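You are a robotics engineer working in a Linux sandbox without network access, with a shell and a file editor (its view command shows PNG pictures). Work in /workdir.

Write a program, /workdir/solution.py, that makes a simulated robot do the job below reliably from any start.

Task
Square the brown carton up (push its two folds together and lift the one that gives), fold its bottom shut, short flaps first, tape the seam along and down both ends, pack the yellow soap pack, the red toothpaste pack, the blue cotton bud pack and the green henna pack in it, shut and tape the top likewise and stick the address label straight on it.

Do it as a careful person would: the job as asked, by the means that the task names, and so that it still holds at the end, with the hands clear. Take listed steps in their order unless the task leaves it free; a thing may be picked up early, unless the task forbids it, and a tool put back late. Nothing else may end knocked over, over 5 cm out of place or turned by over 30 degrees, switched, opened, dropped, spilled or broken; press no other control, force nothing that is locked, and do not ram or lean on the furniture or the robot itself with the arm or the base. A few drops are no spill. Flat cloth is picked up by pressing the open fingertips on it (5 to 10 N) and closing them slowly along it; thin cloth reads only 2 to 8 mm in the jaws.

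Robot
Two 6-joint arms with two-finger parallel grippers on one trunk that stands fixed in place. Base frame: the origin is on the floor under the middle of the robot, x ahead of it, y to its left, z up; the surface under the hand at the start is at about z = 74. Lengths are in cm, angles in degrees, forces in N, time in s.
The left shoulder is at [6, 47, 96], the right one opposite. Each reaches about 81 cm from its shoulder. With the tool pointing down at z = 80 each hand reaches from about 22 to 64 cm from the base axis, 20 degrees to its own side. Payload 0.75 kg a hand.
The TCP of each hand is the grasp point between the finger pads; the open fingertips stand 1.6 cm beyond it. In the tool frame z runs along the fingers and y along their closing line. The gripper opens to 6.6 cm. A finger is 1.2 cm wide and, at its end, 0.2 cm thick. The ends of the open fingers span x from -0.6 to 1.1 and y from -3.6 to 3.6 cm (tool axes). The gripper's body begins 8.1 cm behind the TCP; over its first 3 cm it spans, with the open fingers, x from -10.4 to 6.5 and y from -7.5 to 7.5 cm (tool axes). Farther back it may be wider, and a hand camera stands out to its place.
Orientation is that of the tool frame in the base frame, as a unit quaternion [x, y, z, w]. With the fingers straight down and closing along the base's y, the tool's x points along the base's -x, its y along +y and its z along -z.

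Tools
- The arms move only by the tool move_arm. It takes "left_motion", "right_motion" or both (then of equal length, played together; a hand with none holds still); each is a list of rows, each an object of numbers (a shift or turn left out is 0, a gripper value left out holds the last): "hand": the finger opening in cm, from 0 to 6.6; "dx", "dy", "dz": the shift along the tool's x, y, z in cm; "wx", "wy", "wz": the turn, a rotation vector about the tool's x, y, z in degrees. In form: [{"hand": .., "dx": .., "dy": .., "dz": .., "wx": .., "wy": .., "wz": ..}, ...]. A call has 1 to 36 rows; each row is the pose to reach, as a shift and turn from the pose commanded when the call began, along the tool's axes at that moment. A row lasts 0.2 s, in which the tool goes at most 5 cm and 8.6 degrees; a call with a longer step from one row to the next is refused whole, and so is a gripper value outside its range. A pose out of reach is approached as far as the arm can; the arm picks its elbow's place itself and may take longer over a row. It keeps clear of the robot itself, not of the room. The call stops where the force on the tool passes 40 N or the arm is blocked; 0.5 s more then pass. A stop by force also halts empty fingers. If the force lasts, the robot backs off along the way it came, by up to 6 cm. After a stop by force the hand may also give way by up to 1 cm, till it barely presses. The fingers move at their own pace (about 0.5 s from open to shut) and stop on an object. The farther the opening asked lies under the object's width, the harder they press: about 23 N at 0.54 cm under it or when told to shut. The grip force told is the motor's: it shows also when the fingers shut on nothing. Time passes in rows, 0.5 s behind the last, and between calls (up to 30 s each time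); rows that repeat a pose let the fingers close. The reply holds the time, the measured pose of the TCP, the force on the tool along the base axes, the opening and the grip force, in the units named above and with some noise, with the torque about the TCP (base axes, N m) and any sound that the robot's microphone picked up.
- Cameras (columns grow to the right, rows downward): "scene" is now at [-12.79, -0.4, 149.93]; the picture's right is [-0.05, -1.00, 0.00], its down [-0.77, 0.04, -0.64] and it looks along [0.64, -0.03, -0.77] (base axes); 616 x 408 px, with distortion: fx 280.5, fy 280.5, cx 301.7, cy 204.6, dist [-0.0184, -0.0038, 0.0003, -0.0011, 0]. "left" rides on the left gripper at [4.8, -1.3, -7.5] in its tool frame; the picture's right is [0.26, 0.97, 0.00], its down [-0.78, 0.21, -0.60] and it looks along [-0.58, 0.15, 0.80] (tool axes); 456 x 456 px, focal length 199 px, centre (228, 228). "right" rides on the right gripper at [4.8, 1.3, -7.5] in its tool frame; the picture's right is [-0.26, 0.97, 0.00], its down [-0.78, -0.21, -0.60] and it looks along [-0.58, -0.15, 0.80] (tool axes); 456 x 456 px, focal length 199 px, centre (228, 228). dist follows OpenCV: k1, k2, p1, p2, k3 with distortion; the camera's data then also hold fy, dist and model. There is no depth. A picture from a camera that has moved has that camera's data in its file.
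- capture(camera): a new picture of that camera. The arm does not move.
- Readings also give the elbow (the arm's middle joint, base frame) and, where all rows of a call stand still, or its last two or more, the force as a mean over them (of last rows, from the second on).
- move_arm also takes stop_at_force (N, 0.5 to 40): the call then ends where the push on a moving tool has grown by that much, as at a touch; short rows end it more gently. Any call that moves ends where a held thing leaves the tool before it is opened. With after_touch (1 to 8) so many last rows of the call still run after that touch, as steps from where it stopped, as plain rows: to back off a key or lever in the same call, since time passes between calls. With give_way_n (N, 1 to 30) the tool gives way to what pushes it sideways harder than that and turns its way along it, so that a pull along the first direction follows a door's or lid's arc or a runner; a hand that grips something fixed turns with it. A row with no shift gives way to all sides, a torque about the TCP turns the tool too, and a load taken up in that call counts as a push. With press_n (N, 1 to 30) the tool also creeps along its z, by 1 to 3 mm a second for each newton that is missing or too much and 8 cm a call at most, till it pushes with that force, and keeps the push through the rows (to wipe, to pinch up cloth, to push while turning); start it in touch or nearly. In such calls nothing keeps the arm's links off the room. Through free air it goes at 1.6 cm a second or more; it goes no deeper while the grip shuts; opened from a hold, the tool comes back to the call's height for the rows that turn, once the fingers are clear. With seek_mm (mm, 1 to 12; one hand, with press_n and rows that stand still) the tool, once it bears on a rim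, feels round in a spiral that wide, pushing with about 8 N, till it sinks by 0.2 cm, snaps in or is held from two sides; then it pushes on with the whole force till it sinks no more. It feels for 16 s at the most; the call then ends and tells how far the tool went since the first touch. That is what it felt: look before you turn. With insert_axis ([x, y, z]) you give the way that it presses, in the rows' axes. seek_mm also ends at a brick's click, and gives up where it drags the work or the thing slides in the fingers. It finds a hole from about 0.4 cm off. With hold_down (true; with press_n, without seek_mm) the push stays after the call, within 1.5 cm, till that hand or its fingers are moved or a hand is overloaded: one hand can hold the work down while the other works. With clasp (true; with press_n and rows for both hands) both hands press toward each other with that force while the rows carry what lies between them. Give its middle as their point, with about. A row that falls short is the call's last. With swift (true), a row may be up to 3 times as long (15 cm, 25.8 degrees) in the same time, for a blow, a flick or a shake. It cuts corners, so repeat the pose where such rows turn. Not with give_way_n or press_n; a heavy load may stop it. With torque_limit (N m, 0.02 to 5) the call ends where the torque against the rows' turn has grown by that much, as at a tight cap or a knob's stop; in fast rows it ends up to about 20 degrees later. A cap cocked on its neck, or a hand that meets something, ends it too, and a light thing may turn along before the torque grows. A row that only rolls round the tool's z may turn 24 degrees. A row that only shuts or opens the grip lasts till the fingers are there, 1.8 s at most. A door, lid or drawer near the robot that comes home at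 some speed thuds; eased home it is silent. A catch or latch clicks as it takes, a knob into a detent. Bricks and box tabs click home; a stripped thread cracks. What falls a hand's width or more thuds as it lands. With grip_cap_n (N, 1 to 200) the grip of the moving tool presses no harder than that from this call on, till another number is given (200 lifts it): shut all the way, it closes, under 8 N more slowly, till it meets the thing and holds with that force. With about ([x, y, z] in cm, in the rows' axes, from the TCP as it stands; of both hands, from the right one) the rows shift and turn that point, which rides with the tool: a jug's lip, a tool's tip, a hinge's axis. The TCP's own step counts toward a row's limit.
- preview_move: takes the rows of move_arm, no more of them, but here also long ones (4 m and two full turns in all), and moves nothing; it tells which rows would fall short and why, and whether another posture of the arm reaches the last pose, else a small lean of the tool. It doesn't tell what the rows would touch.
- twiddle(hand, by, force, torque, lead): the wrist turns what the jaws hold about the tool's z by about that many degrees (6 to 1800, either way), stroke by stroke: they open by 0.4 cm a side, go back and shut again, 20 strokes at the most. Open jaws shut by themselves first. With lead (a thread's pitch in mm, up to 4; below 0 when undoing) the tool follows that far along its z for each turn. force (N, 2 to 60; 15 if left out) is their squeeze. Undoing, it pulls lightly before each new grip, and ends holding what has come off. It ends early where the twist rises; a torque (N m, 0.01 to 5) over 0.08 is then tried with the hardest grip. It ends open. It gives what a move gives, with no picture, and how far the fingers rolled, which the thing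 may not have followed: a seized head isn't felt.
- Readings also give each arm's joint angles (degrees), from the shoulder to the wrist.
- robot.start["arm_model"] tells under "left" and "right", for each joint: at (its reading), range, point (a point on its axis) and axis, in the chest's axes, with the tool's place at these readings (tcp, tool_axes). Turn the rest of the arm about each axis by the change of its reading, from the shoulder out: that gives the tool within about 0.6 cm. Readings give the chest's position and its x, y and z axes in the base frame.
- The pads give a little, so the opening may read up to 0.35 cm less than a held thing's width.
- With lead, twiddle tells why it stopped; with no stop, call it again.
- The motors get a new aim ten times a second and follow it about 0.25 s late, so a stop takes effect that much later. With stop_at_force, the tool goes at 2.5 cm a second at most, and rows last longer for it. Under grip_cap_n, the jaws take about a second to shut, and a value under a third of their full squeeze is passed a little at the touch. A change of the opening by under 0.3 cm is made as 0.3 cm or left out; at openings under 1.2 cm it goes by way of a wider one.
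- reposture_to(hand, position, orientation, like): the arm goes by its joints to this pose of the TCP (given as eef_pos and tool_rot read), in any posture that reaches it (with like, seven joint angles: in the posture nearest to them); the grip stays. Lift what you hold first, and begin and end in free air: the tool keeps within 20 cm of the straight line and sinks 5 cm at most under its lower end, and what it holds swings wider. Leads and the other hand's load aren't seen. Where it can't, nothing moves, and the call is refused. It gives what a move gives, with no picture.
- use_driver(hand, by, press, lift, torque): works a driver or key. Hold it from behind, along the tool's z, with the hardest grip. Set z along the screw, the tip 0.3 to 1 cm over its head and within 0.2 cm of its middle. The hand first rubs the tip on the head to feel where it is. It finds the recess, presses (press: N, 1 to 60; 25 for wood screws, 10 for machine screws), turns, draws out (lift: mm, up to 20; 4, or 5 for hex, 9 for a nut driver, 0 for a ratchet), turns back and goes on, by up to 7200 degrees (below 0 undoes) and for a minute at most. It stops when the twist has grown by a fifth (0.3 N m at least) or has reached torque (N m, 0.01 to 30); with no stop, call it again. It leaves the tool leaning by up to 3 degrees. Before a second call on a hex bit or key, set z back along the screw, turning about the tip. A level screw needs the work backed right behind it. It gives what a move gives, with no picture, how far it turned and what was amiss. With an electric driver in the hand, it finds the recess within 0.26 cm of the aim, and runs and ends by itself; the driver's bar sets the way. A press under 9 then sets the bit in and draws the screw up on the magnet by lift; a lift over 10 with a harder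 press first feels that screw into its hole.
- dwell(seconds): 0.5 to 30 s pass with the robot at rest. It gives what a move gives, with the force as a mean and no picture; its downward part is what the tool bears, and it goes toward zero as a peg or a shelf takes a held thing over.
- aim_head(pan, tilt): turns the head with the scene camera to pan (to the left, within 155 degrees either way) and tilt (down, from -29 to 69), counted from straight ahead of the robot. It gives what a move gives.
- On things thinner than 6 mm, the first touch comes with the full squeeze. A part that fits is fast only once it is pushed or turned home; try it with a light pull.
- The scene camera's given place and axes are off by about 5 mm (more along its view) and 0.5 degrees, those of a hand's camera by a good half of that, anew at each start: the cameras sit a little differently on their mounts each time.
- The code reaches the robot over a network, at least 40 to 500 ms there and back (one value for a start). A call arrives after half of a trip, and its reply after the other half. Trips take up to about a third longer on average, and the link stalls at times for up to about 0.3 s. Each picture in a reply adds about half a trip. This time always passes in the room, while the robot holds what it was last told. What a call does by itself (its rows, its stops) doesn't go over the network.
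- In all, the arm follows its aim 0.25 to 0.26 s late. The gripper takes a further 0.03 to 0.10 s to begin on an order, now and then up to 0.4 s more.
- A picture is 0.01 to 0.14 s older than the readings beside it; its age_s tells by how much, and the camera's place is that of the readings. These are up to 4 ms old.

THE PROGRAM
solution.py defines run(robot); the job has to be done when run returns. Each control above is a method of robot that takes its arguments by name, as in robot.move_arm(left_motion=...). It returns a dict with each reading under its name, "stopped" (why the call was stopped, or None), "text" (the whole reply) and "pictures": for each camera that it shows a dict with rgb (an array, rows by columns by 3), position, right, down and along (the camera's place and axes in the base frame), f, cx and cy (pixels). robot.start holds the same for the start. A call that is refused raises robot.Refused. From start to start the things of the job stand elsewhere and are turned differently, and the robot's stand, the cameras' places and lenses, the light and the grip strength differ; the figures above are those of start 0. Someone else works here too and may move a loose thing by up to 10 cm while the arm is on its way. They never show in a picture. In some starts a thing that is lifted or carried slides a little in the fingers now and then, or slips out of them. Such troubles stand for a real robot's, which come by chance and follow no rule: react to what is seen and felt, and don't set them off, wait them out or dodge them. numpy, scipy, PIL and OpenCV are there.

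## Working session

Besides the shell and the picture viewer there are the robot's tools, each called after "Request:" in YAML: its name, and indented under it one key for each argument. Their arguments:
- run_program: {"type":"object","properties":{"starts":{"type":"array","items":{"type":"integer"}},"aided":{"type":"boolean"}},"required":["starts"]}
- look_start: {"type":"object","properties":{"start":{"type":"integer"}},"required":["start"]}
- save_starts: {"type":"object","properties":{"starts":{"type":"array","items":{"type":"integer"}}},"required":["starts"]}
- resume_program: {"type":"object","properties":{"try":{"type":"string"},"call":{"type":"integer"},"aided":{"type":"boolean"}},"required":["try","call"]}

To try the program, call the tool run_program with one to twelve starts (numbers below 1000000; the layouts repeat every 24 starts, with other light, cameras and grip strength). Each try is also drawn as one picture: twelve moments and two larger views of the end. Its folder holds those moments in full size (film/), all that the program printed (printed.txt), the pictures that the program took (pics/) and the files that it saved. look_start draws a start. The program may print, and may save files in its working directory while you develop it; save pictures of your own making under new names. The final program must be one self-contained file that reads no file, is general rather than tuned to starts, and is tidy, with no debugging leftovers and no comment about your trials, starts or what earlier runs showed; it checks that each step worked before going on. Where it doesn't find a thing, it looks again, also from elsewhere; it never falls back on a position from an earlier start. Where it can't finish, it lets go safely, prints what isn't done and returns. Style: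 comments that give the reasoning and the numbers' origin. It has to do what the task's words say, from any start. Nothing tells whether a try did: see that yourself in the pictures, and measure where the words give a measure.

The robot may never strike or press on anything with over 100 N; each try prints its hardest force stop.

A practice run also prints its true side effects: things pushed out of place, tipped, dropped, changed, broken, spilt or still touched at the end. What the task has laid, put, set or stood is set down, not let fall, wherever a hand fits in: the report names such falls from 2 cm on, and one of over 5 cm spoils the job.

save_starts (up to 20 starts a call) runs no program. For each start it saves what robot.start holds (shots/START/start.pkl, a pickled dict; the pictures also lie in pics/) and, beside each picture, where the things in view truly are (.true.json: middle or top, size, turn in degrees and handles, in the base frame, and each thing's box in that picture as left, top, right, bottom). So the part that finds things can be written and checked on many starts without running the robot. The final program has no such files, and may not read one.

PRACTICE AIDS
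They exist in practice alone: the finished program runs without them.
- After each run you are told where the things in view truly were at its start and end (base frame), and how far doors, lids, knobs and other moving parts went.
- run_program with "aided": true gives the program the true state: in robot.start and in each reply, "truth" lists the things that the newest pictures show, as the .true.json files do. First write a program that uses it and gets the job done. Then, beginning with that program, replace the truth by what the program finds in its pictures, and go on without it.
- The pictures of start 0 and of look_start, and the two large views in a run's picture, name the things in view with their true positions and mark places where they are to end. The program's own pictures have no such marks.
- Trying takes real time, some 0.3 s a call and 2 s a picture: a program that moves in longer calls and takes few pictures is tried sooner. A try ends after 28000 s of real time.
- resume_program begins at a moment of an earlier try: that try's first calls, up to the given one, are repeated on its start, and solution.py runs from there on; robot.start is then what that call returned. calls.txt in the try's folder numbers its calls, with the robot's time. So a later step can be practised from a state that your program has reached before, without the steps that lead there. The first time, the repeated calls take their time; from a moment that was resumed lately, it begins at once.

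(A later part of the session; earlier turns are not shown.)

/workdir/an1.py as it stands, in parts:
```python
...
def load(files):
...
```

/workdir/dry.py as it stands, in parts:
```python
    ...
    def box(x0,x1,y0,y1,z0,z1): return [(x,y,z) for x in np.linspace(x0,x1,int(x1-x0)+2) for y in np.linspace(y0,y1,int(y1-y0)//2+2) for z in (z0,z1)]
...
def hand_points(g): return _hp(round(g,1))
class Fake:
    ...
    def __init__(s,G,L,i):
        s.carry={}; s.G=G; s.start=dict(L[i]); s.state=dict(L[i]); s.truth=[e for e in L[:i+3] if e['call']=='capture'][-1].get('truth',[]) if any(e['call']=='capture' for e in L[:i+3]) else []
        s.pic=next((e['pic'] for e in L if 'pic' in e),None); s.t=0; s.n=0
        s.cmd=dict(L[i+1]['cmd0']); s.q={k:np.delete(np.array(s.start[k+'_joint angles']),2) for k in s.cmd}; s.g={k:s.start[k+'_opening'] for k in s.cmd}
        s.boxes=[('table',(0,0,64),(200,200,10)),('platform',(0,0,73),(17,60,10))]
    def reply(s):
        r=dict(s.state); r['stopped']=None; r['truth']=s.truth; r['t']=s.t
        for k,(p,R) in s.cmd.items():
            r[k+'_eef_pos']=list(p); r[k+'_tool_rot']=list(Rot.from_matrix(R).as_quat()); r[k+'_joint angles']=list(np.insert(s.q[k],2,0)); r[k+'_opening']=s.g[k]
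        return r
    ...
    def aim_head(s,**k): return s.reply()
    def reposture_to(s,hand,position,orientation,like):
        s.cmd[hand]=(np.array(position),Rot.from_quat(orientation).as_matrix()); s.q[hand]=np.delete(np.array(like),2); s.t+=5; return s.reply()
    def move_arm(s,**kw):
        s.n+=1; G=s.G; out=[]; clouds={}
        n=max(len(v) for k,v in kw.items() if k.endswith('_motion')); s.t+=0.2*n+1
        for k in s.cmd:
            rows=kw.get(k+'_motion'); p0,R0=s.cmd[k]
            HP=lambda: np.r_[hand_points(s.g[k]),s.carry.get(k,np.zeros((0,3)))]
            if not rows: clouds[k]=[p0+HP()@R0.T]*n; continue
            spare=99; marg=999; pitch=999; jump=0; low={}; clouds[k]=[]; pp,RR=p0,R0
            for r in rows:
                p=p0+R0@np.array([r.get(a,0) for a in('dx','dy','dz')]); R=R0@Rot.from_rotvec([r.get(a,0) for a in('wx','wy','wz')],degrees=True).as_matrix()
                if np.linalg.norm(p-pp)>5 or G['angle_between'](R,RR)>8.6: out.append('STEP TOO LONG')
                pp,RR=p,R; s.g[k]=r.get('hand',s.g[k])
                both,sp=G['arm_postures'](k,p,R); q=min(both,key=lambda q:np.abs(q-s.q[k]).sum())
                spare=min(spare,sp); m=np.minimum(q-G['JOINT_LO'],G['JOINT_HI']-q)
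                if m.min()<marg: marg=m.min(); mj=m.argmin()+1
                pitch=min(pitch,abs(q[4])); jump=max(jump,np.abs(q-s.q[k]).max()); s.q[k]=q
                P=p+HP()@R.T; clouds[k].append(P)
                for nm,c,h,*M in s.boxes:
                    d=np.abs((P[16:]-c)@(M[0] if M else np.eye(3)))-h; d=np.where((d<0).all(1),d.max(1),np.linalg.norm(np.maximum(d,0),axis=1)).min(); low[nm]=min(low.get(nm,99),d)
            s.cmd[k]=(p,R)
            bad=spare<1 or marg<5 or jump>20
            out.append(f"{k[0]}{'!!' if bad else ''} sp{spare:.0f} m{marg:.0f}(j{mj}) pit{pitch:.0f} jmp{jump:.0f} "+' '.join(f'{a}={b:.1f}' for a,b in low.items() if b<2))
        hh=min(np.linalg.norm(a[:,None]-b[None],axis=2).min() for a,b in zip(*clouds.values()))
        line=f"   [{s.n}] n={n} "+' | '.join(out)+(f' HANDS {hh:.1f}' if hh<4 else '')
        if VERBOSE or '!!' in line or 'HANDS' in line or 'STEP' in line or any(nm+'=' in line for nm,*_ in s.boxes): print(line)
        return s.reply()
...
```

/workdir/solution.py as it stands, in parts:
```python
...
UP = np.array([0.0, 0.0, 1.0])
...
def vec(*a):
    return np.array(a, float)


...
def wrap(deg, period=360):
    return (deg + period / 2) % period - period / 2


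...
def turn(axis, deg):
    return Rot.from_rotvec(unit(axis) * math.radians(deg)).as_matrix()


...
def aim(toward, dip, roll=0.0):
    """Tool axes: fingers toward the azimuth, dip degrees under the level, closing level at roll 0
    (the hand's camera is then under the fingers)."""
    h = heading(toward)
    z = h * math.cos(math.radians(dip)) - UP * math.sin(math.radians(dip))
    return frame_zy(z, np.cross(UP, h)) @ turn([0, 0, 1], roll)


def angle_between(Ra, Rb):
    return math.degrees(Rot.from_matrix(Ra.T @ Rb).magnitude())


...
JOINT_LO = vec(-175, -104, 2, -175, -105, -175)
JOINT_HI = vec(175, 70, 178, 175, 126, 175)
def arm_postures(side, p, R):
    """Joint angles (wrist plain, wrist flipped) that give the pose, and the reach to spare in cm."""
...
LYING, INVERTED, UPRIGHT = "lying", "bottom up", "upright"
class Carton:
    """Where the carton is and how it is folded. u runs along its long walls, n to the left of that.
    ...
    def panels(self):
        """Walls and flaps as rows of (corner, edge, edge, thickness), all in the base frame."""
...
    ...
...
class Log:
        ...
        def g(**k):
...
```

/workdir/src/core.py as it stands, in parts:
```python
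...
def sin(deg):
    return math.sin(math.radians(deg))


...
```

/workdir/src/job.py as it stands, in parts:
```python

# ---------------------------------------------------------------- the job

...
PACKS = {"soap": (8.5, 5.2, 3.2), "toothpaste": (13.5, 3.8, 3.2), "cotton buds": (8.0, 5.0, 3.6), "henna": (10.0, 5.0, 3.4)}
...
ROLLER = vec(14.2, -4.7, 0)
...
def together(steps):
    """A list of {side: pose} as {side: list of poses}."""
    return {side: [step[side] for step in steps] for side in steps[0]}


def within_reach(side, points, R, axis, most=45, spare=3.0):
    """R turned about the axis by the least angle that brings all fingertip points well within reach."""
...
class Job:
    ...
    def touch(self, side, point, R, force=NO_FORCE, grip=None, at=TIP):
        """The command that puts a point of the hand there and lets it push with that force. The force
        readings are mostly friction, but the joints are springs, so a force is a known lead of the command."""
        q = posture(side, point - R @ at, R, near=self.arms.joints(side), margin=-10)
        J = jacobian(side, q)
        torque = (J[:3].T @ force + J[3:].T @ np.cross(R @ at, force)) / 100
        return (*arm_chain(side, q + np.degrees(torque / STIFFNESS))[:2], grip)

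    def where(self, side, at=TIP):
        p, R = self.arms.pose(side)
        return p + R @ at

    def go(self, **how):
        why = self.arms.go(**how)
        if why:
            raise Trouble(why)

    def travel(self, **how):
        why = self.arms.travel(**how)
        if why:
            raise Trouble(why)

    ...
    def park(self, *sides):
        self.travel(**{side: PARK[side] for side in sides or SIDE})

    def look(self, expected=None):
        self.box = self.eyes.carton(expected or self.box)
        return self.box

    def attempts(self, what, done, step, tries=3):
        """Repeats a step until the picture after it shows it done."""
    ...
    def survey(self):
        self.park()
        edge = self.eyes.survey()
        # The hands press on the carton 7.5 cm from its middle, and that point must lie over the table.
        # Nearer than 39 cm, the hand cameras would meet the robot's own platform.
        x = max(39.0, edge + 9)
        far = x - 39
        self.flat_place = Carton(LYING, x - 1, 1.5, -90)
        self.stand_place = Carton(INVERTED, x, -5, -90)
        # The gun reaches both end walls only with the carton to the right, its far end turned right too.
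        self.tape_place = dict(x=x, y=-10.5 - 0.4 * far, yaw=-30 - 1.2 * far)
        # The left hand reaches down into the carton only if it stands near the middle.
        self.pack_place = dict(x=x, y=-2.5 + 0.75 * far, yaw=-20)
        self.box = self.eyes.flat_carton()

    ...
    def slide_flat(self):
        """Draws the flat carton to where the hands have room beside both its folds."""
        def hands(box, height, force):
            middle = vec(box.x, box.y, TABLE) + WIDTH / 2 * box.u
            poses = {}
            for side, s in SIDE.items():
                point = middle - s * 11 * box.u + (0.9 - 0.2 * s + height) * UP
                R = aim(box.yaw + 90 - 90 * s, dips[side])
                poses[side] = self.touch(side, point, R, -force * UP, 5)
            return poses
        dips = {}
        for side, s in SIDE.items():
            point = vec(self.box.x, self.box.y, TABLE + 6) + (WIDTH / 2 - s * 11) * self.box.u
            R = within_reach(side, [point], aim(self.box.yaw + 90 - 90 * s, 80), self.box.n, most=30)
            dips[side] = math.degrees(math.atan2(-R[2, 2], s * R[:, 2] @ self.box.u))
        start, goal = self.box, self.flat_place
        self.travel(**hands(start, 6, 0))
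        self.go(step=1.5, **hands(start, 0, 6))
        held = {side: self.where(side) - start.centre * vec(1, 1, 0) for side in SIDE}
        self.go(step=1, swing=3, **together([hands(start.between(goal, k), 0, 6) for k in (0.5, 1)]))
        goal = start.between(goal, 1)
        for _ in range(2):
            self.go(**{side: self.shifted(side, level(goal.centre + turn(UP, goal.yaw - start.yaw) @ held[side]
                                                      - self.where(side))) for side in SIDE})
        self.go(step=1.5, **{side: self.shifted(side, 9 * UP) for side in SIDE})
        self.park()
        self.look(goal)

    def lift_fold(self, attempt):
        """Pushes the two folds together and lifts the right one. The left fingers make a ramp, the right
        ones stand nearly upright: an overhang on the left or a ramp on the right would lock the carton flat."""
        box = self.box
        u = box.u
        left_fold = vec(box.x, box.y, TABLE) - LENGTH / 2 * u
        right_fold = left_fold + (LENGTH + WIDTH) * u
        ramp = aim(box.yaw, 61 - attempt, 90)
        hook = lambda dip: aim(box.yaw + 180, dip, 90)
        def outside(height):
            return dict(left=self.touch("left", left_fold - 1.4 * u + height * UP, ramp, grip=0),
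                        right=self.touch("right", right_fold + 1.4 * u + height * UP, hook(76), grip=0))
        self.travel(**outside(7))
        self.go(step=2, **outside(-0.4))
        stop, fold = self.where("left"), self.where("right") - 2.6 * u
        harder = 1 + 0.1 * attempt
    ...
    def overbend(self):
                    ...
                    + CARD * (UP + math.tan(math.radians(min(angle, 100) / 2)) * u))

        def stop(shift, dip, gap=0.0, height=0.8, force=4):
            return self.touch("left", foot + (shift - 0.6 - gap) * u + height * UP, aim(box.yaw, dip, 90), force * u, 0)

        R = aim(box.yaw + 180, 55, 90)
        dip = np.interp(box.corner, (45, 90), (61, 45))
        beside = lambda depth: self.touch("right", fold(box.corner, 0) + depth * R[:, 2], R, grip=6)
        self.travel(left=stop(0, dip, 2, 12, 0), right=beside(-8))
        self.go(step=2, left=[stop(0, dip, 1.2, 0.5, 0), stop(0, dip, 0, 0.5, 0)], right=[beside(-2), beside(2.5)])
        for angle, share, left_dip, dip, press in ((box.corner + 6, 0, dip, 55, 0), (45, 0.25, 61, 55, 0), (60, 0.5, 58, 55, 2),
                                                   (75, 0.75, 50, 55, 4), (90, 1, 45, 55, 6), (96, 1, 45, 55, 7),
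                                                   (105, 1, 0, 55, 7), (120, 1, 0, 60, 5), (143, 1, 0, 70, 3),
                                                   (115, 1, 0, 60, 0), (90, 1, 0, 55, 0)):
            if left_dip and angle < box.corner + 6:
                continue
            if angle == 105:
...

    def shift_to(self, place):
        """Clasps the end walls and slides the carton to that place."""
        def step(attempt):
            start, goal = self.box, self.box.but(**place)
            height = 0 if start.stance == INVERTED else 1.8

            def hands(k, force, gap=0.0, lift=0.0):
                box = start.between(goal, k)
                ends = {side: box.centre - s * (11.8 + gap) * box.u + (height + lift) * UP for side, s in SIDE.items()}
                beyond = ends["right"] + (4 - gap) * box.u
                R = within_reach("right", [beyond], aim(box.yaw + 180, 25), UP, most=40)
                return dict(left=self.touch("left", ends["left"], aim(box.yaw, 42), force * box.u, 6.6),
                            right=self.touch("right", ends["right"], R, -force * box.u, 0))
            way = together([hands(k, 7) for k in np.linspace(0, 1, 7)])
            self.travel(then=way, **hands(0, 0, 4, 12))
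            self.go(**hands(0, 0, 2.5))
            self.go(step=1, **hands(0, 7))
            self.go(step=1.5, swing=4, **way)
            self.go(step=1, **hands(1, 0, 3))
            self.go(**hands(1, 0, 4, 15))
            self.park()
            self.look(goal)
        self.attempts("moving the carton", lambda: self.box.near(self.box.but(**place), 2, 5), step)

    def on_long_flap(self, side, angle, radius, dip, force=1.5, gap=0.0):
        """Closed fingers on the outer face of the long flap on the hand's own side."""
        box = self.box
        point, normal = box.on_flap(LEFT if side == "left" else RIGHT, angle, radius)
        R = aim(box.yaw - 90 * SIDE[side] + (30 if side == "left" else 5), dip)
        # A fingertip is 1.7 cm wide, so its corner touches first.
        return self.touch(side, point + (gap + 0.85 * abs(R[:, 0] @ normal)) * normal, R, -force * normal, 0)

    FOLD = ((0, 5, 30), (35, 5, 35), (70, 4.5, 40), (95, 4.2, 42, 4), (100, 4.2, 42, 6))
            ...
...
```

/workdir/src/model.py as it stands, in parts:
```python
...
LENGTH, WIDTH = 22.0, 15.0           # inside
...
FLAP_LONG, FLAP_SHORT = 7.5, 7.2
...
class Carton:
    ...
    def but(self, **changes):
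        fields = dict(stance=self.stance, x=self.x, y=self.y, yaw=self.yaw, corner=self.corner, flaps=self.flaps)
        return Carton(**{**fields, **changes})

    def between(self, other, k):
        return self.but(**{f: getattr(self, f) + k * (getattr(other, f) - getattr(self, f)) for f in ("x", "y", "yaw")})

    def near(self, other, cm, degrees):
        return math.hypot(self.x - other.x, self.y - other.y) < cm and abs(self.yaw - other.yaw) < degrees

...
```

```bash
            self.go(step=1, left=[on_near_flap(*how) for how in ((35, 5, 1.5), (70, 4.5, 1.5), (95, 4.5, 2), (107, 4.5, 6))],
                    right=[far_hand(out, height, 6.6) for out, height in self.SWEEP[1:]])
            self.go(hold=2, right=far_hand(0, -2.2, 0.6))
            self.go(step=1.5, right=[far_hand(0, -2.2, grip) for grip in (2, 4, 6)] + [far_hand(0, 4, 6), far_hand(0, 10, 6)])
            for side, which in (("right", RIGHT), ("left", LEFT)):
                spread = min(box.flaps[which], -20)
                way = [self.on_long_flap(side, *how) for how in ((spread / 2, 5, 24),) + self.FOLD]
                under = self.on_long_flap(side, spread, 5, 20, 0, 1.2)
                back = SIDE[side] * box.n
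                self.travel(then={side: way}, **{side: [(under[0] + 7 * back + 10 * UP, under[1], 0)]})
                self.go(**{side: (under[0] + 6 * back, under[1])})
                self.go(step=1.5, **{side: under})
                self.go(step=1, **{side: way})
                if side == "right":
                    self.go(step=1.5, left=[self.shifted("left", 3 * UP - 1.5 * box.u), self.shifted("left", 14 * UP - 5 * box.u)])
            self.go(step=1.5, **together([{side: self.on_long_flap(side, *how) for side in SIDE} for how in self.UNFOLD]))
            self.park()
            self.look(box.but(flaps=(88, 100, 46, 46)))
        self.attempts("folding the top shut", lambda: min(self.box.flaps[2:]) > 30, step)

    # ------------------------------------------------------------ taping

    def take_gun(self):
        """Takes the handle like a pencil, close to the roll. The gun then tips in the jaws until the
        handle's end rests against the hand, which makes the hold firm."""
        for attempt in range(3):
            centre, yaw = self.eyes.gun()
            R = aim(yaw, 48, 180)
            grip = centre + turn(UP, yaw) @ GUN_GRIP
            self.travel(right=(grip + 12 * UP, R, 6))
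            self.go(right=(grip + 4 * UP, R))
            centre, yaw = self.eyes.gun_close(centre, yaw)
            R = aim(yaw, 48, 180)
            grip = centre + turn(UP, yaw) @ GUN_GRIP
            self.go(right=(grip - 0.4 * UP, R))
            self.settle("right", grip, at=NO_FORCE, within=0.15)
            self.go(hold=3, right=(None, None, 0))
            self.gun_home = centre, yaw
            self.go(step=1.5, right=(grip + 15 * UP, R))
            self.roller, self.gun_in_hand = self.eyes.held_gun()
            return

    def with_gun(self, point, axes, force=NO_FORCE):
        return self.touch("right", point, axes @ self.gun_in_hand.T, force, at=self.roller)

    def put_gun_back(self):
        centre, yaw = self.gun_home
        axes = turn(UP, yaw)
        place = centre + axes @ ROLLER
        self.travel(right=self.with_gun(place + 13 * UP, axes))
        self.roller, self.gun_in_hand = self.eyes.held_gun()
        self.go(step=1.5, right=self.with_gun(place + 3 * UP, axes))
        self.arms.go(step=0.7, right=self.with_gun(place - 0.3 * UP, axes))
        self.go(hold=2, right=(None, None, 5))
        self.go(right=self.shifted("right", 9 * UP - 4 * self.arms.cmd["right"][1][:, 2]))
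        self.park("right")

    def tape(self):
        """One strip: up the far wall, along the seam and down the near wall. The left hand holds the flaps
        shut and braces the carton, first at the near end and, once the tape has passed the middle, from the side."""
        def step(attempt):
            box = self.box
            u, n, top = box.u, box.n, box.top
            over_end = aim(box.yaw, 45)
            end_hold = lambda lift, force, grip: self.touch("left", top - 7.5 * u + lift * UP, over_end, force, grip)
            from_side = aim(box.yaw - 55, 40)
            side_hold = lambda off, force: self.touch("left", top + 3 * u + 5.8 * n + off, from_side, force, 0)
            self.take_gun()

            def roller(along, height, pitch, force=NO_FORCE):
                return self.with_gun(top - along * u + height * UP + 0.4 * n, gun_axes(box.yaw + 180, pitch), force)
            self.travel(left=end_hold(10, NO_FORCE, 6.6))
            self.go(step=1, left=[end_hold(3, NO_FORCE, 6.6), end_hold(0, -10 * UP, 5.5)])
            way = [roller(-13, -4, 106), roller(0, 1, 80), roller(11, 1, 35), roller(13, -4, 25)]
            self.travel(then=dict(right=way), right=roller(-16, 6, 92))
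            # The roller is 1.2 cm in radius. Tape sticks only under a firm press, and only if the gun leans
            # over the roller far enough for the plate behind it to clear the card.
            self.go(step=1.5, right=roller(-15, -4, 104))
            self.go(step=0.7, right=roller(-12.55, -4, 105, -7 * u), left=end_hold(0, -12 * UP + 5 * u, 5.5))
            self.go(step=0.7, right=[roller(-12.55, 0, 104, -7 * u), roller(-12.55, 1.5, 102, -5 * u)])
            self.go(step=0.7, right=[roller(-12.2, 3, 100, -2 * u), roller(-10, 2.6, 95, -2 * UP)], left=end_hold(0, -10 * UP, 5.5))
            self.go(step=1, right=[roller(-8, 1.5, 90, -5 * UP), roller(2, 1.5, 80, -5 * UP - u)])
            self.go(left=[self.shifted("left", 3.5 * UP), self.shifted("left", 4 * UP - 3 * u + 12 * n, 0)])
            self.travel(left=side_hold(3 * UP + 4 * n, NO_FORCE))
            self.go(step=1, left=[side_hold(2 * UP, NO_FORCE), side_hold(0, -12 * UP)])
            self.go(step=0.8, right=[roller(6, 1.5, 60, -5 * UP - 2 * u), roller(10.5, 1.8, 34, -4 * UP - 2 * u)])
            self.go(step=0.4, right=[roller(12.2, 1.8, 27, -2 * UP - u), roller(12.5, 0.8, 25, -2 * UP + 3 * u)])
            self.go(step=0.5, right=[roller(12.5, -0.5, 23, 8 * u), roller(12.5, -3.5, 23, 8 * u - UP)],
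                    left=side_hold(0, -12 * UP - 6 * u))
            # The tape parts at the blade once the gun has drawn some 8 cm of it free.
            self.arms.go(step=1, right=[roller(14, -3.5, 40), roller(17, -3, 58)], left=side_hold(0, -12 * UP))
            self.arms.go(step=2, right=roller(17, 8, 60))
            self.go(left=[self.shifted("left", 4 * UP), self.shifted("left", 8 * UP + 8 * n)])
            self.park("left")
            self.travel(right=self.with_gun(top + 12 * UP - 12 * n - 4 * u, gun_axes(box.yaw + 180, 65)))
            self.put_gun_back()
            self.look(box.but(flaps=(90, 90, 90, 90)))
        self.attempts("taping", lambda: min(self.box.flaps[2:]) > 80, step, tries=2)

    # ------------------------------------------------------------ filling

    def turn_over(self):
        """Clasps the long walls and turns the carton end over end: the right hand rolls, the left is the pivot."""
        def step(attempt):
            start, goal = self.box, Carton(UPRIGHT, **self.pack_place)

            def hands(k, force, gap=0.0, lift=0.0):
                box = start.between(goal, k)
                rolled = turn(box.n, 180 * (k - 1))
                clear = max((RIM_LONG + FLAP_LONG) * cos(180 * k), -(RIM_LONG + CARD) * cos(180 * k)) + 11.35 * sin(180 * k)
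                c = vec(box.x, box.y, TABLE + clear + lift) + rolled @ UP
                return dict(left=self.touch("left", c + (8.25 + gap) * box.n, aim(box.yaw - 75, 34), -force * box.n, 0),
                            right=self.touch("right", c - (8.25 + gap) * box.n, rolled @ aim(box.yaw + 90, 28 * (2 * k - 1)),
                                             force * box.n, 6.6))
            way = together([hands(k, 10, lift=3) for k in np.linspace(0, 1, 13)])
            self.travel(then=way, **hands(0, 0, 3.5, 8))
            self.go(**hands(0, 0, 2.5))
            self.go(step=1, **hands(0, 10))
            self.go(step=2, swing=7, **way)
            self.go(step=0.7, **hands(1, 10))
            self.go(step=1, **hands(1, 0, 3))
            self.go(**hands(1, 0, 5, 14))
            self.park()
            self.look(goal)
        self.attempts("turning the carton over", lambda: self.box.stance == UPRIGHT, step)

    def spread_long_flaps(self):
        """Bends both long flaps outward, since the hand is as wide as the carton."""
        def step(attempt):
            box = self.box

            def hands(angle, radius, gap, force=0.0):
                poses = {}
                for side, which in (("left", LEFT), ("right", RIGHT)):
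                    point, normal = box.on_flap(which, angle, radius)
                    R = aim(box.yaw - 90 * SIDE[side], 68, 90)
                    if side == "left":
                        R = turn(box.n, -15) @ R
                    poses[side] = self.touch(side, point - (CARD + gap) * normal, R, force * normal, 0)
                return poses
            way = together([hands(*how) for how in ((0, 5, 2.8), (0, 5, 1.5), (-30, 5, 0.5), (-55, 5, 0), (-95, 5, 0, 2))])
            self.travel(then=way, **hands(0, 11, 3))
            self.go(step=1, **way)
            self.go(step=1.5, **together([hands(-70, 6, 1), hands(-50, 8, 2), hands(-15, 13, 1)]))
            self.park()
            self.look(box.but(flaps=(0, 0, -48, -48)))
        self.attempts("spreading the flaps", lambda: max(self.box.flaps[2:]) < -30, step)

    def pack(self, name, aside, floor):
        """Two packs side by side and two on top of them, all lengthwise and toward the near end, so that
        the far flap can swing down past them."""
        length, width, height = PACKS[name]
        centre, yaw = self.eyes.pack(name)
        for attempt in range(3):
            grip = centre + (height / 2 - 0.5) * UP
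            R = within_reach("left", [grip + 16 * UP], aim(yaw, 82), heading(yaw + 90), most=20)
            self.travel(left=(grip + 12 * UP, R, 6.6))
            self.go(left=(grip + 4 * UP, R))
            centre, yaw = self.eyes.pack_close(name, centre, yaw)
            grip = centre + (height / 2 - 0.5) * UP
            R = turn(UP, wrap(yaw + 90 - azimuth(R[:, 1]))) @ R
            self.go(left=(grip + 3 * UP, R))
            self.settle("left", grip + 3 * UP, at=NO_FORCE)
            self.go(step=1, left=self.shifted("left", -3 * UP))
            self.go(hold=3, left=(None, None, 0))
            if abs(self.arms.opening("left") - width) < 0.45:
                break
        self.go(left=(vec(grip[0], grip[1], 94), R))
        box = self.look()
        # The hand leans toward the carton's middle, so that the outer finger's knuckle clears the wall.
        R = turn(box.u, math.copysign(10, aside)) @ turn(UP, box.yaw - yaw) @ R
        place = box.centre - 2.3 * box.u + aside * box.n + (floor + height - 0.5 - RIM_SHORT) * UP
        above = lambda z: (place - (z - place[2]) * vec(*(R[:2, 2] * 0.3), -1), R)
        self.go(left=above(94))
        self.go(step=1.5, left=above(88))
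        lag = level(above(88)[0] - self.arms.pose("left")[0])
        self.go(step=1, left=(place + lag, R))
        self.go(hold=2, left=(None, None, width + 0.8))
        self.go(step=2, left=above(95))
        self.go(left=self.shifted("left", vec(0, 22, 3)))

    def fill(self):
        self.shift_to(self.pack_place)
        self.spread_long_flaps()
        for name, aside, floor in zip(PACKS, (2.7, -3.0, 2.9, -3.0), (0.1, 0.1, 3.3, 3.3)):
            self.park("left")
            self.pack(name, aside, floor)
        self.park("left")
        self.look()

    # ------------------------------------------------------------ the label

    def label(self):
        """Takes the label by the end that overhangs its feeder and lays it along the seam on the right flap."""
        centre, yaw = self.eyes.label()
        along = heading(yaw)
        R = aim(yaw, 20, 90)
        pinch = centre - (5.7 - 1.7) * along
        q = arm_postures("right", pinch - 4 * along + 8 * UP - R @ TIP, R)[0][1]
        self.arms.repost("right", q)
        self.go(right=self.touch("right", pinch - 4 * along, R, grip=3))
        self.settle("right", pinch - 4 * along)
        self.go(step=1, right=self.shifted("right", 4 * along))
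        self.go(hold=3, right=(None, None, 0))
        self.go(step=0.7, right=[self.shifted("right", -back * along + up * UP) for back, up in ((1, 2), (3, 5), (4, 9))])
        box = self.box
        R = aim(box.yaw, 14, 90)
        place = box.top - 3.6 * box.n - 4.8 * box.u
        self.go(step=2, right=[(vec(42, -35, 98), None), self.touch("right", place + 9 * UP + box.u, R)])
        self.go(step=0.7, right=[self.touch("right", place + up * UP + 0.15 * up * box.u, R) for up in (5, 0.7)])
        from_side = aim(box.yaw - 60, 45)
        dab = lambda along, aside, lift, force=0: self.touch("left", box.top + along * box.u + aside * box.n + lift * UP,
                                                             from_side, -force * UP, 0)
        self.travel(left=dab(3.5, -2.6, 6))
        self.go(step=1, left=dab(3.5, -2.6, 0, 6))
        self.go(hold=2, right=(None, None, 1))
        self.go(step=0.7, right=self.shifted("right", -5 * box.u))
        self.go(right=[self.shifted("right", -4 * box.u + 2 * UP), self.shifted("right", -6 * box.u + 14 * UP)])
        self.go(step=1, left=dab(3.5, -2.6, 3))
        for along in (1.5, -1.5, -4.3):
            self.go(step=1.5, left=[dab(along, -3.6, 2.5), dab(along, -3.6, 0, 5), dab(along, -3.6, 2.5)])
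        self.go(left=self.shifted("left", 8 * UP))
        self.park("left")
        self.go(right=self.shifted("right", vec(2, -28, 2)))
        self.look()

    def steps(self):
        to_taping = lambda: self.shift_to(self.tape_place)
        return [("finding the carton", self.survey),
                ("squaring the carton up", self.square_up),
                ("standing it bottom up", self.stand_up),
                ("folding the bottom's short flaps", self.fold_bottom_short_flaps),
                ("moving it for taping", to_taping),
                ("folding the bottom's long flaps", self.fold_bottom_long_flaps),
                ("taping the bottom", self.tape),
                ("turning it over", self.turn_over),
                ("packing", self.fill),
                ("moving it for taping", to_taping),
                ("folding the top shut", self.fold_top),
                ("taping the top", self.tape),
                ("sticking the label on", self.label)]
E
cat > src/dev.py <<'E'

# ======== development only
import pickle, sys
np.set_printoptions(precision=1, suppress=True, linewidth=200)
FULL={"soap":"yellow soap pack","toothpaste":"red toothpaste pack","cotton buds":"blue cotton bud pack","henna":"green henna pack"}
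def fmt(b): return f"{b.stance[:3]} {b.x:.1f},{b.y:.1f} y{b.yaw:.0f} c{b.corner:.0f} f{'/'.join(f'{a:.0f}' for a in b.flaps)}"
def true_carton(truth,expected):
    T={t['name'][13:]:t for t in truth if t['name'].startswith('brown carton ')}
    th=next(((180-T[n]['now'] if n[0]=='b' else T[n]['now']) for n in ('left wall','right wall','back wall') if n in T),90)
    w=vec(cos(th),0,sin(th)); U=vec(1,0,0); V=vec(0,1,0); P=[];Q=[]
    for n,t in T.items():
        k=n.split()
        if k[-1]!='flap': continue
        m={'left':-11*U,'right':11*U,'front':-7.5*w,'back':7.5*w}[k[0]]; e=(4.8 if k[0] in('front','back') else 4.42)*(1 if k[1]=='top' else -1)
        out={'left':vec(-sin(th),0,cos(th)),'right':vec(sin(th),0,-cos(th)),'front':vec(0,0,-1),'back':vec(0,0,1)}[k[0]]
        ax=np.cross(V*np.sign(e),-out); p=m+e*V+0.175*out
        P+=[p+5*ax,p-5*ax]; Q+=[vec(*t['pivot'])+5*vec(*t['axis']),vec(*t['pivot'])-5*vec(*t['axis'])]
    if len(P)<4: return None
    P=np.array(P);Q=np.array(Q); R=Rot.align_vectors(Q-Q.mean(0),P-P.mean(0))[0].as_matrix(); c=Q.mean(0)-R@P.mean(0)
    u,v,n=R.T
    if abs(v[2])<0.5:
        m=c-7.5*R@w; b=Carton(LYING,m[0],m[1],azimuth(u),th); b.tilt=math.degrees(math.acos(min(1,n[2]))); return b
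    s=1 if wrap(azimuth(u)-expected.yaw)**2<90**2 else -1
    end='top' if v[2]>0 else 'bottom'; L=np.cross(UP,s*u)@n>0
    order=(('left','right') if s>0 else ('right','left'))+(('back','front') if L else ('front','back'))
    fl=[T[f'{o} {end} flap']['now'] if f'{o} {end} flap' in T else e for o,e in zip(order,expected.flaps)]
    a=R@w; k=(azimuth(a)-azimuth(s*u))%180
    b=Carton(UPRIGHT if v[2]>0 else INVERTED,c[0],c[1],expected.yaw+wrap(azimuth(s*u)-expected.yaw),k,fl); b.tilt=math.degrees(math.acos(min(1,abs(v[2])))); b.z=c[2]
    return b
def true_gun(g,R):
    c=vec(*g['centre']); h=vec(*g['handles'][0])
    G=Rot.align_vectors([unit(c-h),-R[:,1]],[unit([9.4,1.7,0]),[0,1,0]],weights=[100,1])[0].as_matrix()
    return c+G@ROLLER,G
class TruthEyes:
    def __init__(s,arms): s.arms=arms; s.robot=arms.robot
    def T(s,cam='scene'): return {t['name']:t for t in s.robot.capture(camera=cam)['truth']}
    def survey(s):
        s.arms.last=s.robot.aim_head(pan=0,tilt=48); b=s.T()['beige parts board']
        return b['centre'][0]-(21.5 if abs(b['yaw'])>45 else 12)
    def flat_carton(s): return s.carton(Carton(LYING,40,0,-90,2))
    def carton(s,expected):
        b=true_carton(s.T().values(),expected); print('  ',fmt(b),f't{b.tilt:.0f}' if b.tilt>2 else ''); return b
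    def gun(s): g=s.T()['red tape gun']; return vec(*g['centre']),g['yaw']
    def gun_close(s,c,yaw):
        g=s.T('right').get('red tape gun'); return (vec(*g['centre']),g['yaw']) if g else (c,yaw)
    def held_gun(s):
        s.T('right'); g=s.T().get('red tape gun')
        if not g: print('   gun unseen'); return vec(12.5,3.5,14.2),aim(0,38,180).T
        p,R=s.arms.pose('right'); r,G=true_gun(g,R); H=R.T@G
        print('   gun',R.T@(r-p),f'{math.degrees(math.acos(H[2,0])):.0f}'); return R.T@(r-p),H
    def pack(s,name): t=s.T()[FULL[name]]; return vec(*t['centre']),wrap(t['yaw']+30,180)-30
    def pack_close(s,name,c,yaw):
        t=s.T('left').get(FULL[name]); return (vec(*t['centre']),yaw+wrap(t['yaw']-yaw,180)) if t else (c,yaw)
    def label(s): t=s.T()['address label']; return vec(*t['centre']),t['yaw']+90
class Log:
    def __init__(s,robot): s.r=robot; s.start=robot.start; s.Refused=robot.Refused; s.log=[]; s.job=None; s.memo=None
    def __getattr__(s,n):
        f=getattr(s.r,n)
        def g(**k):
            before=dict(s.job.arms.cmd) if s.job else None
            r=f(**k)
            e={a:b for a,b in r.items() if a not in('pictures','text')}
            fr=sys._getframe(1); st=[]
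            while fr: st.append((fr.f_code.co_name,fr.f_lineno)); fr=fr.f_back
            e.update(call=n,args=k,cmd0=before,memo=s.memo,stack=st[:9]); s.memo=None
            if n=='capture':
                e['pic']=dict(r['pictures'][k['camera']]); e['cmd0']=before
                if not FAKE: e['pic']['rgb']=cv2.imencode('.png',e['pic']['rgb'])[1].tobytes()
                fr=sys._getframe(1)
                while fr:
                    if 'expected' in fr.f_locals and fr.f_locals['expected'] is not None: b=fr.f_locals['expected']; e['expected']=(b.stance,b.x,b.y,b.yaw,b.corner,b.flaps); break
                    fr=fr.f_back
            if r.get('heard') and VERB: print('   heard',str(r['heard'])[:20],BASE+len(s.log)+1)
            s.log.append(e)
            return r
        return g
FAKE=False; VERB=False; BASE=0; FIRST=0; LAST=99; STATE=None
def enc(v):
    if isinstance(v,Carton): return ('C',v.stance,float(v.x),float(v.y),float(v.yaw),float(v.corner),tuple(map(float,v.flaps)))
    if isinstance(v,np.ndarray): return ('A',v.tolist())
    if isinstance(v,dict): return ('D',{k:enc(x) for k,x in v.items()})
    if isinstance(v,(tuple,list)): return ('T',[enc(x) for x in v])
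    return ('V',v.item() if isinstance(v,np.generic) else v)
def dec(v):
    return Carton(*v[1:]) if v[0]=='C' else np.array(v[1]) if v[0]=='A' else {k:dec(x) for k,x in v[1].items()} if v[0]=='D' else tuple(dec(x) for x in v[1]) if v[0]=='T' else v[1]
def run(robot):
    L=Log(robot); job=Job(L); L.job=job
    if STATE:
        S=dec(STATE); job.arms.cmd=S.pop('cmd'); job.eyes.__dict__.update(S.pop('eyes')); job.__dict__.update(S); open('base.txt','w').write(str(BASE))
    try:
        for i,(name,f) in enumerate(job.steps()):
            if i<FIRST: continue
            if i>FIRST or i==0:
                if i:
                    S={k:v for k,v in job.__dict__.items() if k not in('robot','arms','eyes')}; S['cmd']=job.arms.cmd
                    S['eyes']={k:v for k,v in job.eyes.__dict__.items() if k in getattr(job.eyes,'KEEP',())}
                    L.memo=(i,enc(S)); job.arms.last=L.dwell(seconds=0.5)
            if i>LAST: break
            print(f"#{i} {name[:22]} @{BASE+len(L.log)} t={job.arms.last.get('t',0):.0f}")
            f()
    except Trouble as t: print('FAILED',str(t)[:200])
    finally:
        if not FAKE: pickle.dump(L.log,open('log.pkl','wb'))
E
cat > mk.sh <<'E'
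#!/bin/bash
# mk.sh [truth|see] [RUN STAGE] [LAST] : builds solution.py for development
cd /workdir; M=$1
python3 - "$@" <<'P' > exp/_cfg.py
import sys,glob,pickle,os
a=sys.argv[1:]
if a[0]=='truth': print('Eyes=TruthEyes')
if len(a)>2 and a[1]!='-':
    d=glob.glob(f'runs/{int(a[1]):03d}_*')[0]; L=pickle.load(open(d+'/log.pkl','rb')); base=int(open(d+'/base.txt').read()) if os.path.exists(d+'/base.txt') else 0
    k,e=next((k,e) for k,e in enumerate(L) if e.get('memo') and e['memo'][0]==int(a[2]))
    print(f"STATE={e['memo'][1]!r}\nBASE={base+k+1}\nFIRST={a[2]}"); print('resume',d,base+k+1,file=sys.stderr)
if len(a)>3: print(f'LAST={a[3]}')
P
E=src/eyes.py; [ -f $E ] || E=
cat src/core.py src/model.py $E src/job.py src/dev.py exp/_cfg.py $EXTRA > solution.py; python3 -m py_compile solution.py
E
chmod +x mk.sh; ./mk.sh truth
python3 - <<'E'
import numpy as np
G={}; exec(open('/workdir/solution.py').read(),G); globals().update(G)
u=heading(-87); lean=lambda h,d:h*cos(d)-UP*sin(d)
print(np.round(frame_zy(lean(u,61),-u-UP).T@aim(-87,61,90),2)); print(np.round(frame_zy(lean(-u,76),-u+UP).T@aim(93,76,90),2))
E
```

```text
[[-1. -0.  0.]
 [ 0. -1. -0.]
 [ 0.  0.  1.]]
[[ 1.  0. -0.]
 [-0.  1. -0.]
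 [ 0.  0.  1.]]
```

```bash
cd /workdir; sed -i 's/ramp = aim(box.yaw, 61 - attempt, 90)/ramp = aim(box.yaw, 61 - attempt, -90)/; s/aim(box.yaw, dip, 90), force \* u, 0)/aim(box.yaw, dip, -90), force * u, 0)/' src/job.py
cat > dry2.py <<'E'
#!/usr/bin/env python3
"""dry2.py START [first last] : whole job on a kinematic stand-in; reports reach, joint margins, near misses"""
import sys,pickle,glob,json,numpy as np,math,linecache
from scipy.spatial.transform import Rotation as Rot
from dry import hand_points
G={}; exec(compile(open('/workdir/solution.py').read(),'solution.py','exec'),G); G['FAKE']=True
globals().update({k:G[k] for k in 'vec Carton LYING INVERTED UPRIGHT turn UP aim ROLLER arm_postures JOINT_LO JOINT_HI angle_between FULL PACKS wrap heading'.split()})
S=int(sys.argv[1]); T={}
for f in glob.glob(f'/workdir/shots/{S}/pics/*.true.json'):
    d=json.load(open(f)); d=d if isinstance(d,list) else d.get('things',d)
    for t in d: T[t['name']]=t
lab=T['address label']; gy=lab['yaw']+90
GUN=(vec(*lab['centre'])+turn(UP,gy)@vec(-3.2,13.8,-4.6),gy)
OFF,H=vec(12.5,3.5,14.2),aim(0,38,180).T
GP=np.array([(3.6+5.3*G['cos'](a),1+5.3*G['sin'](a),z) for a in range(0,360,20) for z in (-2.9,2.9)]+[(x,y,z) for x in (-15,-11,-7) for y in (-2.9,-.7) for z in (-1.5,1.5)]+[(x,y,z) for x in (4,7,10,13) for y in (-4.6,-3,-0.7) for z in (-2.9,2.9)])
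class DryEyes:
    def __init__(s,arms): s.arms=arms
    def survey(s):
        b=T.get('beige parts board',dict(centre=[48.8],yaw=90)); e=b['centre'][0]-(21.5 if abs(b['yaw'])>45 else 12)
        F.boxes['leaflet']=(vec(e+49,3,88),(3,20,15),turn([0,1,0],17)); return e
    def flat_carton(s):
        t=T.get('brown carton',dict(centre=[45,4],yaw=-90)); return s.carton(Carton(LYING,*t['centre'][:2],t['yaw'],2))
    def carton(s,b): F.box=b; return b
    def gun(s): return GUN
    def gun_close(s,c,y): return c,y
    def held_gun(s): F.carry=OFF+(GP-ROLLER)@H.T; return OFF,H
    def pack(s,n): t=T[FULL[n]]; F.width=PACKS[n][1]; F.boxes.pop(n[:4],0); return vec(*t['centre']),wrap(t['yaw']+30,180)-30
    def pack_close(s,n,c,y): return c,y
    def label(s): return vec(*lab['centre']),gy
    def __getattr__(s,n):
        if n=='KEEP' or n.startswith('__'): raise AttributeError
        return lambda *a,**k: True
class Fake:
    class Refused(Exception): pass
    def __init__(s):
        s.start=pickle.load(open(f'/workdir/shots/{S}/start.pkl','rb')); s.t=0; s.box=None; s.carry=None; s.width=0
        s.cmd={k:(vec(*s.start[k+'_eef_pos']),Rot.from_quat(s.start[k+'_tool_rot']).as_matrix()) for k in('left','right')}
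        s.q={k:np.delete(np.array(s.start[k+'_joint angles']),2) for k in s.cmd}; s.g={k:6.6 for k in s.cmd}
        I=np.eye(3); R=turn(UP,gy)
        s.boxes=dict(table=(vec(0,0,64),(200,200,10),I),platform=(vec(0,0,73),(17,60,10),I),roll=(GUN[0]+R@vec(3.6,1,0),(5,5,2.9),R),feeder=(vec(*lab['centre'])+R@vec(3,0,-4),(5.5,5,4),R))
        for n,f in FULL.items(): t=T[f]; s.boxes[n[:4]]=(vec(*t['centre']),np.array(t['size'])/2,turn(UP,t['yaw']))
    def reply(s):
        r=dict(stopped=None,t=s.t)
        for k,(p,R) in s.cmd.items():
            r[k+'_eef_pos']=list(p); r[k+'_tool_rot']=list(Rot.from_matrix(R).as_quat()); r[k+'_joint angles']=list(np.insert(s.q[k],2,0)); r[k+'_opening']=max(s.g[k],s.width if k=='left' else 0)
        r['heard']='rip snap'
        return r
    def dwell(s,seconds): return s.reply()
    def aim_head(s,**k): return s.reply()
    def reposture_to(s,hand,position,orientation,like):
        q=np.delete(np.array(like),2); print(f'      repost {hand} dq={np.round(q-s.q[hand])} {s.at()[0]}')
        s.cmd[hand]=(np.array(position),Rot.from_quat(orientation).as_matrix()); s.q[hand]=q; s.t+=3; return s.reply()
    def at(s):
        fr=sys._getframe(2); st=[]
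        while fr: st.append((fr.f_code.co_name,fr.f_lineno)); fr=fr.f_back
        free=any(n=='travel' for n,_ in st); n,l=next((n,l) for n,l in st if n not in('g','play','go','travel','repost','park','settle','move_arm','reposture_to'))
        return f"{n}:{l-OFFSET}{'T' if free else ''}",free
    def move_arm(s,**kw):
        out=[]; clouds={}; where,free=s.at()
        n=max(len(v) for k,v in kw.items() if k.endswith('_motion')); s.t+=0.2*n+1
        boxes=dict(s.boxes); pan=s.box.panels() if s.box else []
        for k in s.cmd:
            rows=kw.get(k+'_motion'); p0,R0=s.cmd[k]
            HP=lambda: np.r_[hand_points(s.g[k]),s.carry if k=='right' and s.carry is not None else np.zeros((0,3))]
            if not rows: clouds[k]=[p0+HP()@R0.T]*n; continue
            spare=99; marg=999; pitch=999; jump=0; low={}; clouds[k]=[]; pp,RR=p0,R0
            for r in rows:
                p=p0+R0@np.array([r.get(a,0) for a in('dx','dy','dz')]); R=R0@Rot.from_rotvec([r.get(a,0) for a in('wx','wy','wz')],degrees=True).as_matrix()
                if np.linalg.norm(p-pp)>5 or angle_between(R,RR)>8.6: out.append('STEP TOO LONG')
                pp,RR=p,R; s.g[k]=r.get('hand',s.g[k])
                if k=='right' and s.g[k]>4: s.carry=None
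                both,sp=arm_postures(k,p,R); q=min(both,key=lambda q:np.abs(q-s.q[k]).sum())
                spare=min(spare,sp); m=np.minimum(q-JOINT_LO,JOINT_HI-q)
                if m.min()<marg: marg=m.min(); mj=m.argmin()+1
                pitch=min(pitch,abs(q[4])); jump=max(jump,np.abs(q-s.q[k]).max()); s.q[k]=q
                P=p+HP()@R.T; clouds[k].append(P); Q=P if free else P[16:]
                for nm,(c,h,M) in boxes.items():
                    if nm=='roll' and s.carry is not None: continue
                    d=np.abs((Q-c)@M)-h; d=np.where((d<0).all(1),d.max(1),np.linalg.norm(np.maximum(d,0),axis=1)).min(); low[nm]=min(low.get(nm,99),d)
                if free:
                    for o,a,b,t in pan:
                        X=Q-o; e=X-np.clip(X@a/(a@a),0,1)[:,None]*a-np.clip(X@b/(b@b),0,1)[:,None]*b; low['CARTON']=min(low.get('CARTON',99),np.linalg.norm(e,axis=1).min())
            s.cmd[k]=(p,R)
            lim=2.5 if free else 0.8
            fl=[f'sp{spare:.1f}']*int(spare<2)+[f'm{marg:.0f}(j{mj})']*int(marg<7)+[f'pit{pitch:.0f}']*int(pitch<10)+[f'jmp{jump:.0f}']*int(jump>20)+[f'{a}={b:.1f}' for a,b in low.items() if b<lim]
            if fl: out.append(k[0]+' '+' '.join(fl))
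        hh=min(np.linalg.norm(a[::2,None]-b[None,::2],axis=2).min() for a,b in zip(*clouds.values()))
        if hh<4: out.append(f'HANDS {hh:.1f}')
        if out: print(f"   {where} "+' | '.join(out))
        return s.reply()
OFFSET=next(i for i,l in enumerate(open('/workdir/solution.py')) if '- the job' in l)-2
F=Fake(); G['Eyes']=DryEyes; G['STATE']=None; G['FIRST']=0; G['LAST']=99; G['run'](F); print('time',F.t)
E
python3 dry2.py 2
```

```text
#0 finding the carton @0 t=0
#1 squaring the carton up @2 t=3
   slide_flat:152T HANDS 3.3
   slide_flat:153 HANDS 3.3
   slide_flat:155 HANDS 3.7
   slide_flat:158 HANDS 3.7
   slide_flat:158 HANDS 3.7
   slide_flat:160 HANDS 3.7
      repost left dq=[  9.  11.  -2. -35. -24.  -0.] lift_fold:176T
      repost left dq=[  2.   3.  -0. -10.  -7.  -0.] lift_fold:176T
   lift_fold:177 l soap=0.3
   lift_fold:180 l table=0.5 soap=-0.4
   lift_fold:191 l soap=0.2
   lift_fold:191 l soap=0.2
   lift_fold:191 l soap=0.0
   lift_fold:191 l table=0.7 soap=-0.1
   lift_fold:191 l table=0.6 soap=-0.2
   lift_fold:191 l soap=0.0
      repost left dq=[-12. -10.   4.  40.  27.  -6.] lift_fold:196T
   overbend:218 l m-1(j6)
   overbend:237 l m2(j6)
   overbend:237 l m3(j6)
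   overbend:237 l m-1(j6)
   overbend:237 l m2(j6) jmp349
   overbend:226 l m6(j6)
#2 standing it bottom up @46 t=109
      repost left dq=[  8.  13.  -1. -16. -34. -17.] step:261T
      repost left dq=[ -5. -11.   1.  30.  38. -16.] step:268T
#3 folding the bottom's s @61 t=151
#4 moving it for taping @67 t=167
      repost left dq=[  9.   9.  -5. -40. -35.  29.] step:309T
   step:312 l pit4 jmp61
      repost left dq=[-22.  -9.   7. -36.  29.  29.] step:315T
#5 folding the bottom's l @81 t=206
#6 taping the bottom @87 t=222
   take_gun:386 r jmp21
   step:430T r sp0.2
   step:433 r sp0.6
   step:436 r sp2.0
   step:437 HANDS 3.7
      repost left dq=[ -9.  10. -15. -33. -30.  16.] step:439T
   step:440 HANDS 3.9
      repost left dq=[-11. -17.  16.  43.  35. -35.] step:449T
   put_gun_back:408 r table=-0.1
   put_gun_back:409 r table=-0.1
#7 turning it over @123 t=329
      repost right dq=[  6.   2.   8. -13. -21. -34.] step:471T
      repost right dq=[  3.   1.   3.  -6.  -9. -15.] step:471T
   step:472 r m6(j6)
   step:473 r m6(j6)
      repost right dq=[-11.  -6.  -7.  25.  32. -16.] step:478T
#8 packing @140 t=378
      repost left dq=[ 11.  11. -11. -41. -28.   4.] step:497T
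      repost left dq=[-10. -10.   9.  40.  29.  -2.] step:500T
   pack:529 l sp1.9
   pack:534 l sp1.6
   pack:534 l sp1.8
#9 moving it for taping @204 t=525
moving the carton: the right hand can't reach [ 53. -10.  94.]
moving the carton: the right hand can't reach [ 53. -10.  94.]
moving the carton: the right hand can't reach [ 53. -10.  94.]
FAILED moving the carton did not work
time 532.2000000000006
```

```bash
cd /workdir; python3 - <<'E'
s=open('src/job.py').read()
a=s.index('    def shift_to(self, place):'); b=s.index('    def on_long_flap(')
s=s[:a]+'''    def shift_to(self, place):
        """Slides the carton to that place, clasped by whichever pair of walls faces the two shoulders.
        One hand is open, and its two fingers set the carton's direction."""
        def step(attempt):
            start, goal = self.box, self.box.but(**place)
            height = 0 if start.stance == INVERTED else 1.3
            overhang = FLAP_LONG * sin(max(0, -min(start.flaps[2:])))

            def hands(k, force, gap=0.0, lift=0.0):
                box = start.between(goal, k)
                middle = box.centre + (height + lift) * UP
                if start.yaw < -50:
                    inward, half, grips = box.u, 11.8, (6.6, 0)
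                    far = middle + 16 * inward
                    left, right = aim(box.yaw, 62), within_reach("right", [far], aim(box.yaw + 180, 25), UP, most=40)
                else:
                    inward, half, grips = -box.n, 8.25, (0, 6.6)
                    left, right = aim(box.yaw - 72, 28), aim(box.yaw + 90, 28)
                return dict(left=self.touch("left", middle - (half + gap) * inward, left, force * inward, grips[0]),
                            right=self.touch("right", middle + (half + gap) * inward, right, -force * inward, grips[1]))
            way = together([hands(k, 8) for k in np.linspace(0, 1, 7)])
            self.travel(then=way, **hands(0, 0, 3.5 + overhang, 11))
            self.go(**together([hands(0, 0, 3 + overhang), hands(0, 0, 2.5)]))
            self.go(step=1, **hands(0, 8))
            self.go(step=1.5, swing=4, **way)
            self.go(step=1, **hands(1, 0, 3))
            self.go(**together([hands(1, 0, 3 + overhang, 1), hands(1, 0, 3.5 + overhang, 12)]))
            self.park()
            self.look(goal)
        self.attempts("moving the carton", lambda: self.box.near(self.box.but(**place), 2, 5), step)

'''+s[b:]
s=s.replace("middle - s * 11 * box.u + (0.9","middle - s * 12 * box.u + (0.9").replace("(WIDTH / 2 - s * 11)","(WIDTH / 2 - s * 12)")
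s=s.replace("self.travel(left=stop(0, dip, 2, 12, 0), right=beside(-8))","self.travel(then=dict(left=[stop(0, dip), stop(room, 52), stop(room, 45)]), left=stop(0, dip, 2, 12, 0), right=beside(-8))")
s=s.replace("y=-10.5 - 0.4 * far, yaw=-30 - 1.2 * far","y=-11 - 0.4 * far, yaw=-32 - 1.2 * far")
s=s.replace("right=roller(-16, 6, 92))","right=roller(-15, 6, 84))").replace("right=roller(-15, -4, 104))","right=[roller(-15, 2, 92), roller(-14.3, -4, 104)])")
open('src/job.py','w').write(s)
E
./mk.sh truth; python3 dry2.py 2 | grep -v 'repost\|lift_fold'; echo; python3 dry2.py 16| grep -v 'repost'
```

```text
#0 finding the carton @0 t=0
#1 squaring the carton up @2 t=3
#2 standing it bottom up @39 t=85
#3 folding the bottom's s @54 t=127
#4 moving it for taping @60 t=143
   step:322T l CARTON=0.7
#5 folding the bottom's l @68 t=165
#6 taping the bottom @74 t=181
   take_gun:393 r jmp21
   step:444 HANDS 3.7
   step:447 HANDS 3.9
   put_gun_back:415 r table=-0.1
   put_gun_back:416 r table=-0.1
#7 turning it over @110 t=289
   step:479 r m4(j6)
   step:480 r m4(j6)
#8 packing @127 t=337
   pack:536 l sp1.9
   pack:541 l sp1.6
   pack:541 l sp1.8
#9 moving it for taping @191 t=484
#10 folding the top shut @205 t=520
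#11 taping the top @231 t=587
   take_gun:393 r jmp21
   step:444 HANDS 3.9
   step:447 HANDS 4.0
   put_gun_back:415 r table=-0.1
   put_gun_back:416 r table=-0.1
#12 sticking the label on @267 t=694
   label:576T l sp1.1
   label:577 l sp1.3
   label:579 r m6(j5) platform=-1.0
   label:580 r m-8(j5) platform=-1.4
   label:581 l sp1.6
   label:583 HANDS 2.6
   label:584 HANDS 2.0
   label:586 r m-6(j5)
time 748.2000000000006

#0 finding the carton @0 t=0
#1 squaring the carton up @2 t=4
   lift_fold:177 l toot=0.4
   lift_fold:180 l table=0.4 toot=-0.3
   lift_fold:191 l table=0.7
   lift_fold:191 l table=0.5
   lift_fold:191 l table=0.4
   lift_fold:191 l table=0.6
#2 standing it bottom up @39 t=86
#3 folding the bottom's s @54 t=128
   step:288 l sp1.4
   step:290 l sp1.0
#4 moving it for taping @60 t=144
   step:322T l CARTON=0.7
#5 folding the bottom's l @68 t=166
   step:344 l sp1.6
   step:345 l sp0.0
   step:346T l sp0.1
#6 taping the bottom @74 t=183
   step:442 r sp1.8
   step:443 r sp1.6
   step:444 HANDS 3.6
   step:445 HANDS 3.9
   step:446T l sp0.1
   step:447 l sp0.1 m5(j2) | HANDS 3.9
   step:450 l sp0.5 m5(j2)
   step:453 l sp0.5 m5(j2)
   step:455 l sp-0.7 m2(j2)
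   step:456T l sp0.1
   put_gun_back:415 r table=-0.1
   put_gun_back:416 r table=-0.1
#7 turning it over @106 t=283
   step:478T l sp0.0 m0(j2)
   step:479 l sp0.0 m-7(j2) | r m5(j6)
   step:480 l sp0.0 m-7(j2) | r m5(j6)
   step:481 l sp0.0 m-4(j2)
#8 packing @123 t=332
#9 moving it for taping @187 t=485
   step:319 l sp0.7 m-5(j2)
   step:320 l sp0.6 m-6(j2)
moving the carton: the left hand can't reach [54.  2. 82.]
   withdraw:104 l sp0.6 m-6(j2)
   withdraw:106 l sp1.1 m-2(j2)
   step:319 l sp0.7 m-5(j2)
   step:320 l sp0.6 m-6(j2)
moving the carton: the left hand can't reach [54.  2. 82.]
   withdraw:104 l sp0.6 m-6(j2)
   withdraw:106 l sp1.1 m-2(j2)
   step:319 l sp0.7 m-5(j2)
   step:320 l sp0.6 m-6(j2)
moving the carton: the left hand can't reach [54.  2. 82.]
   withdraw:104 l sp0.6 m-6(j2)
   withdraw:106 l sp1.1 m-2(j2)
FAILED moving the carton did not work
time 613.4000000000003
```

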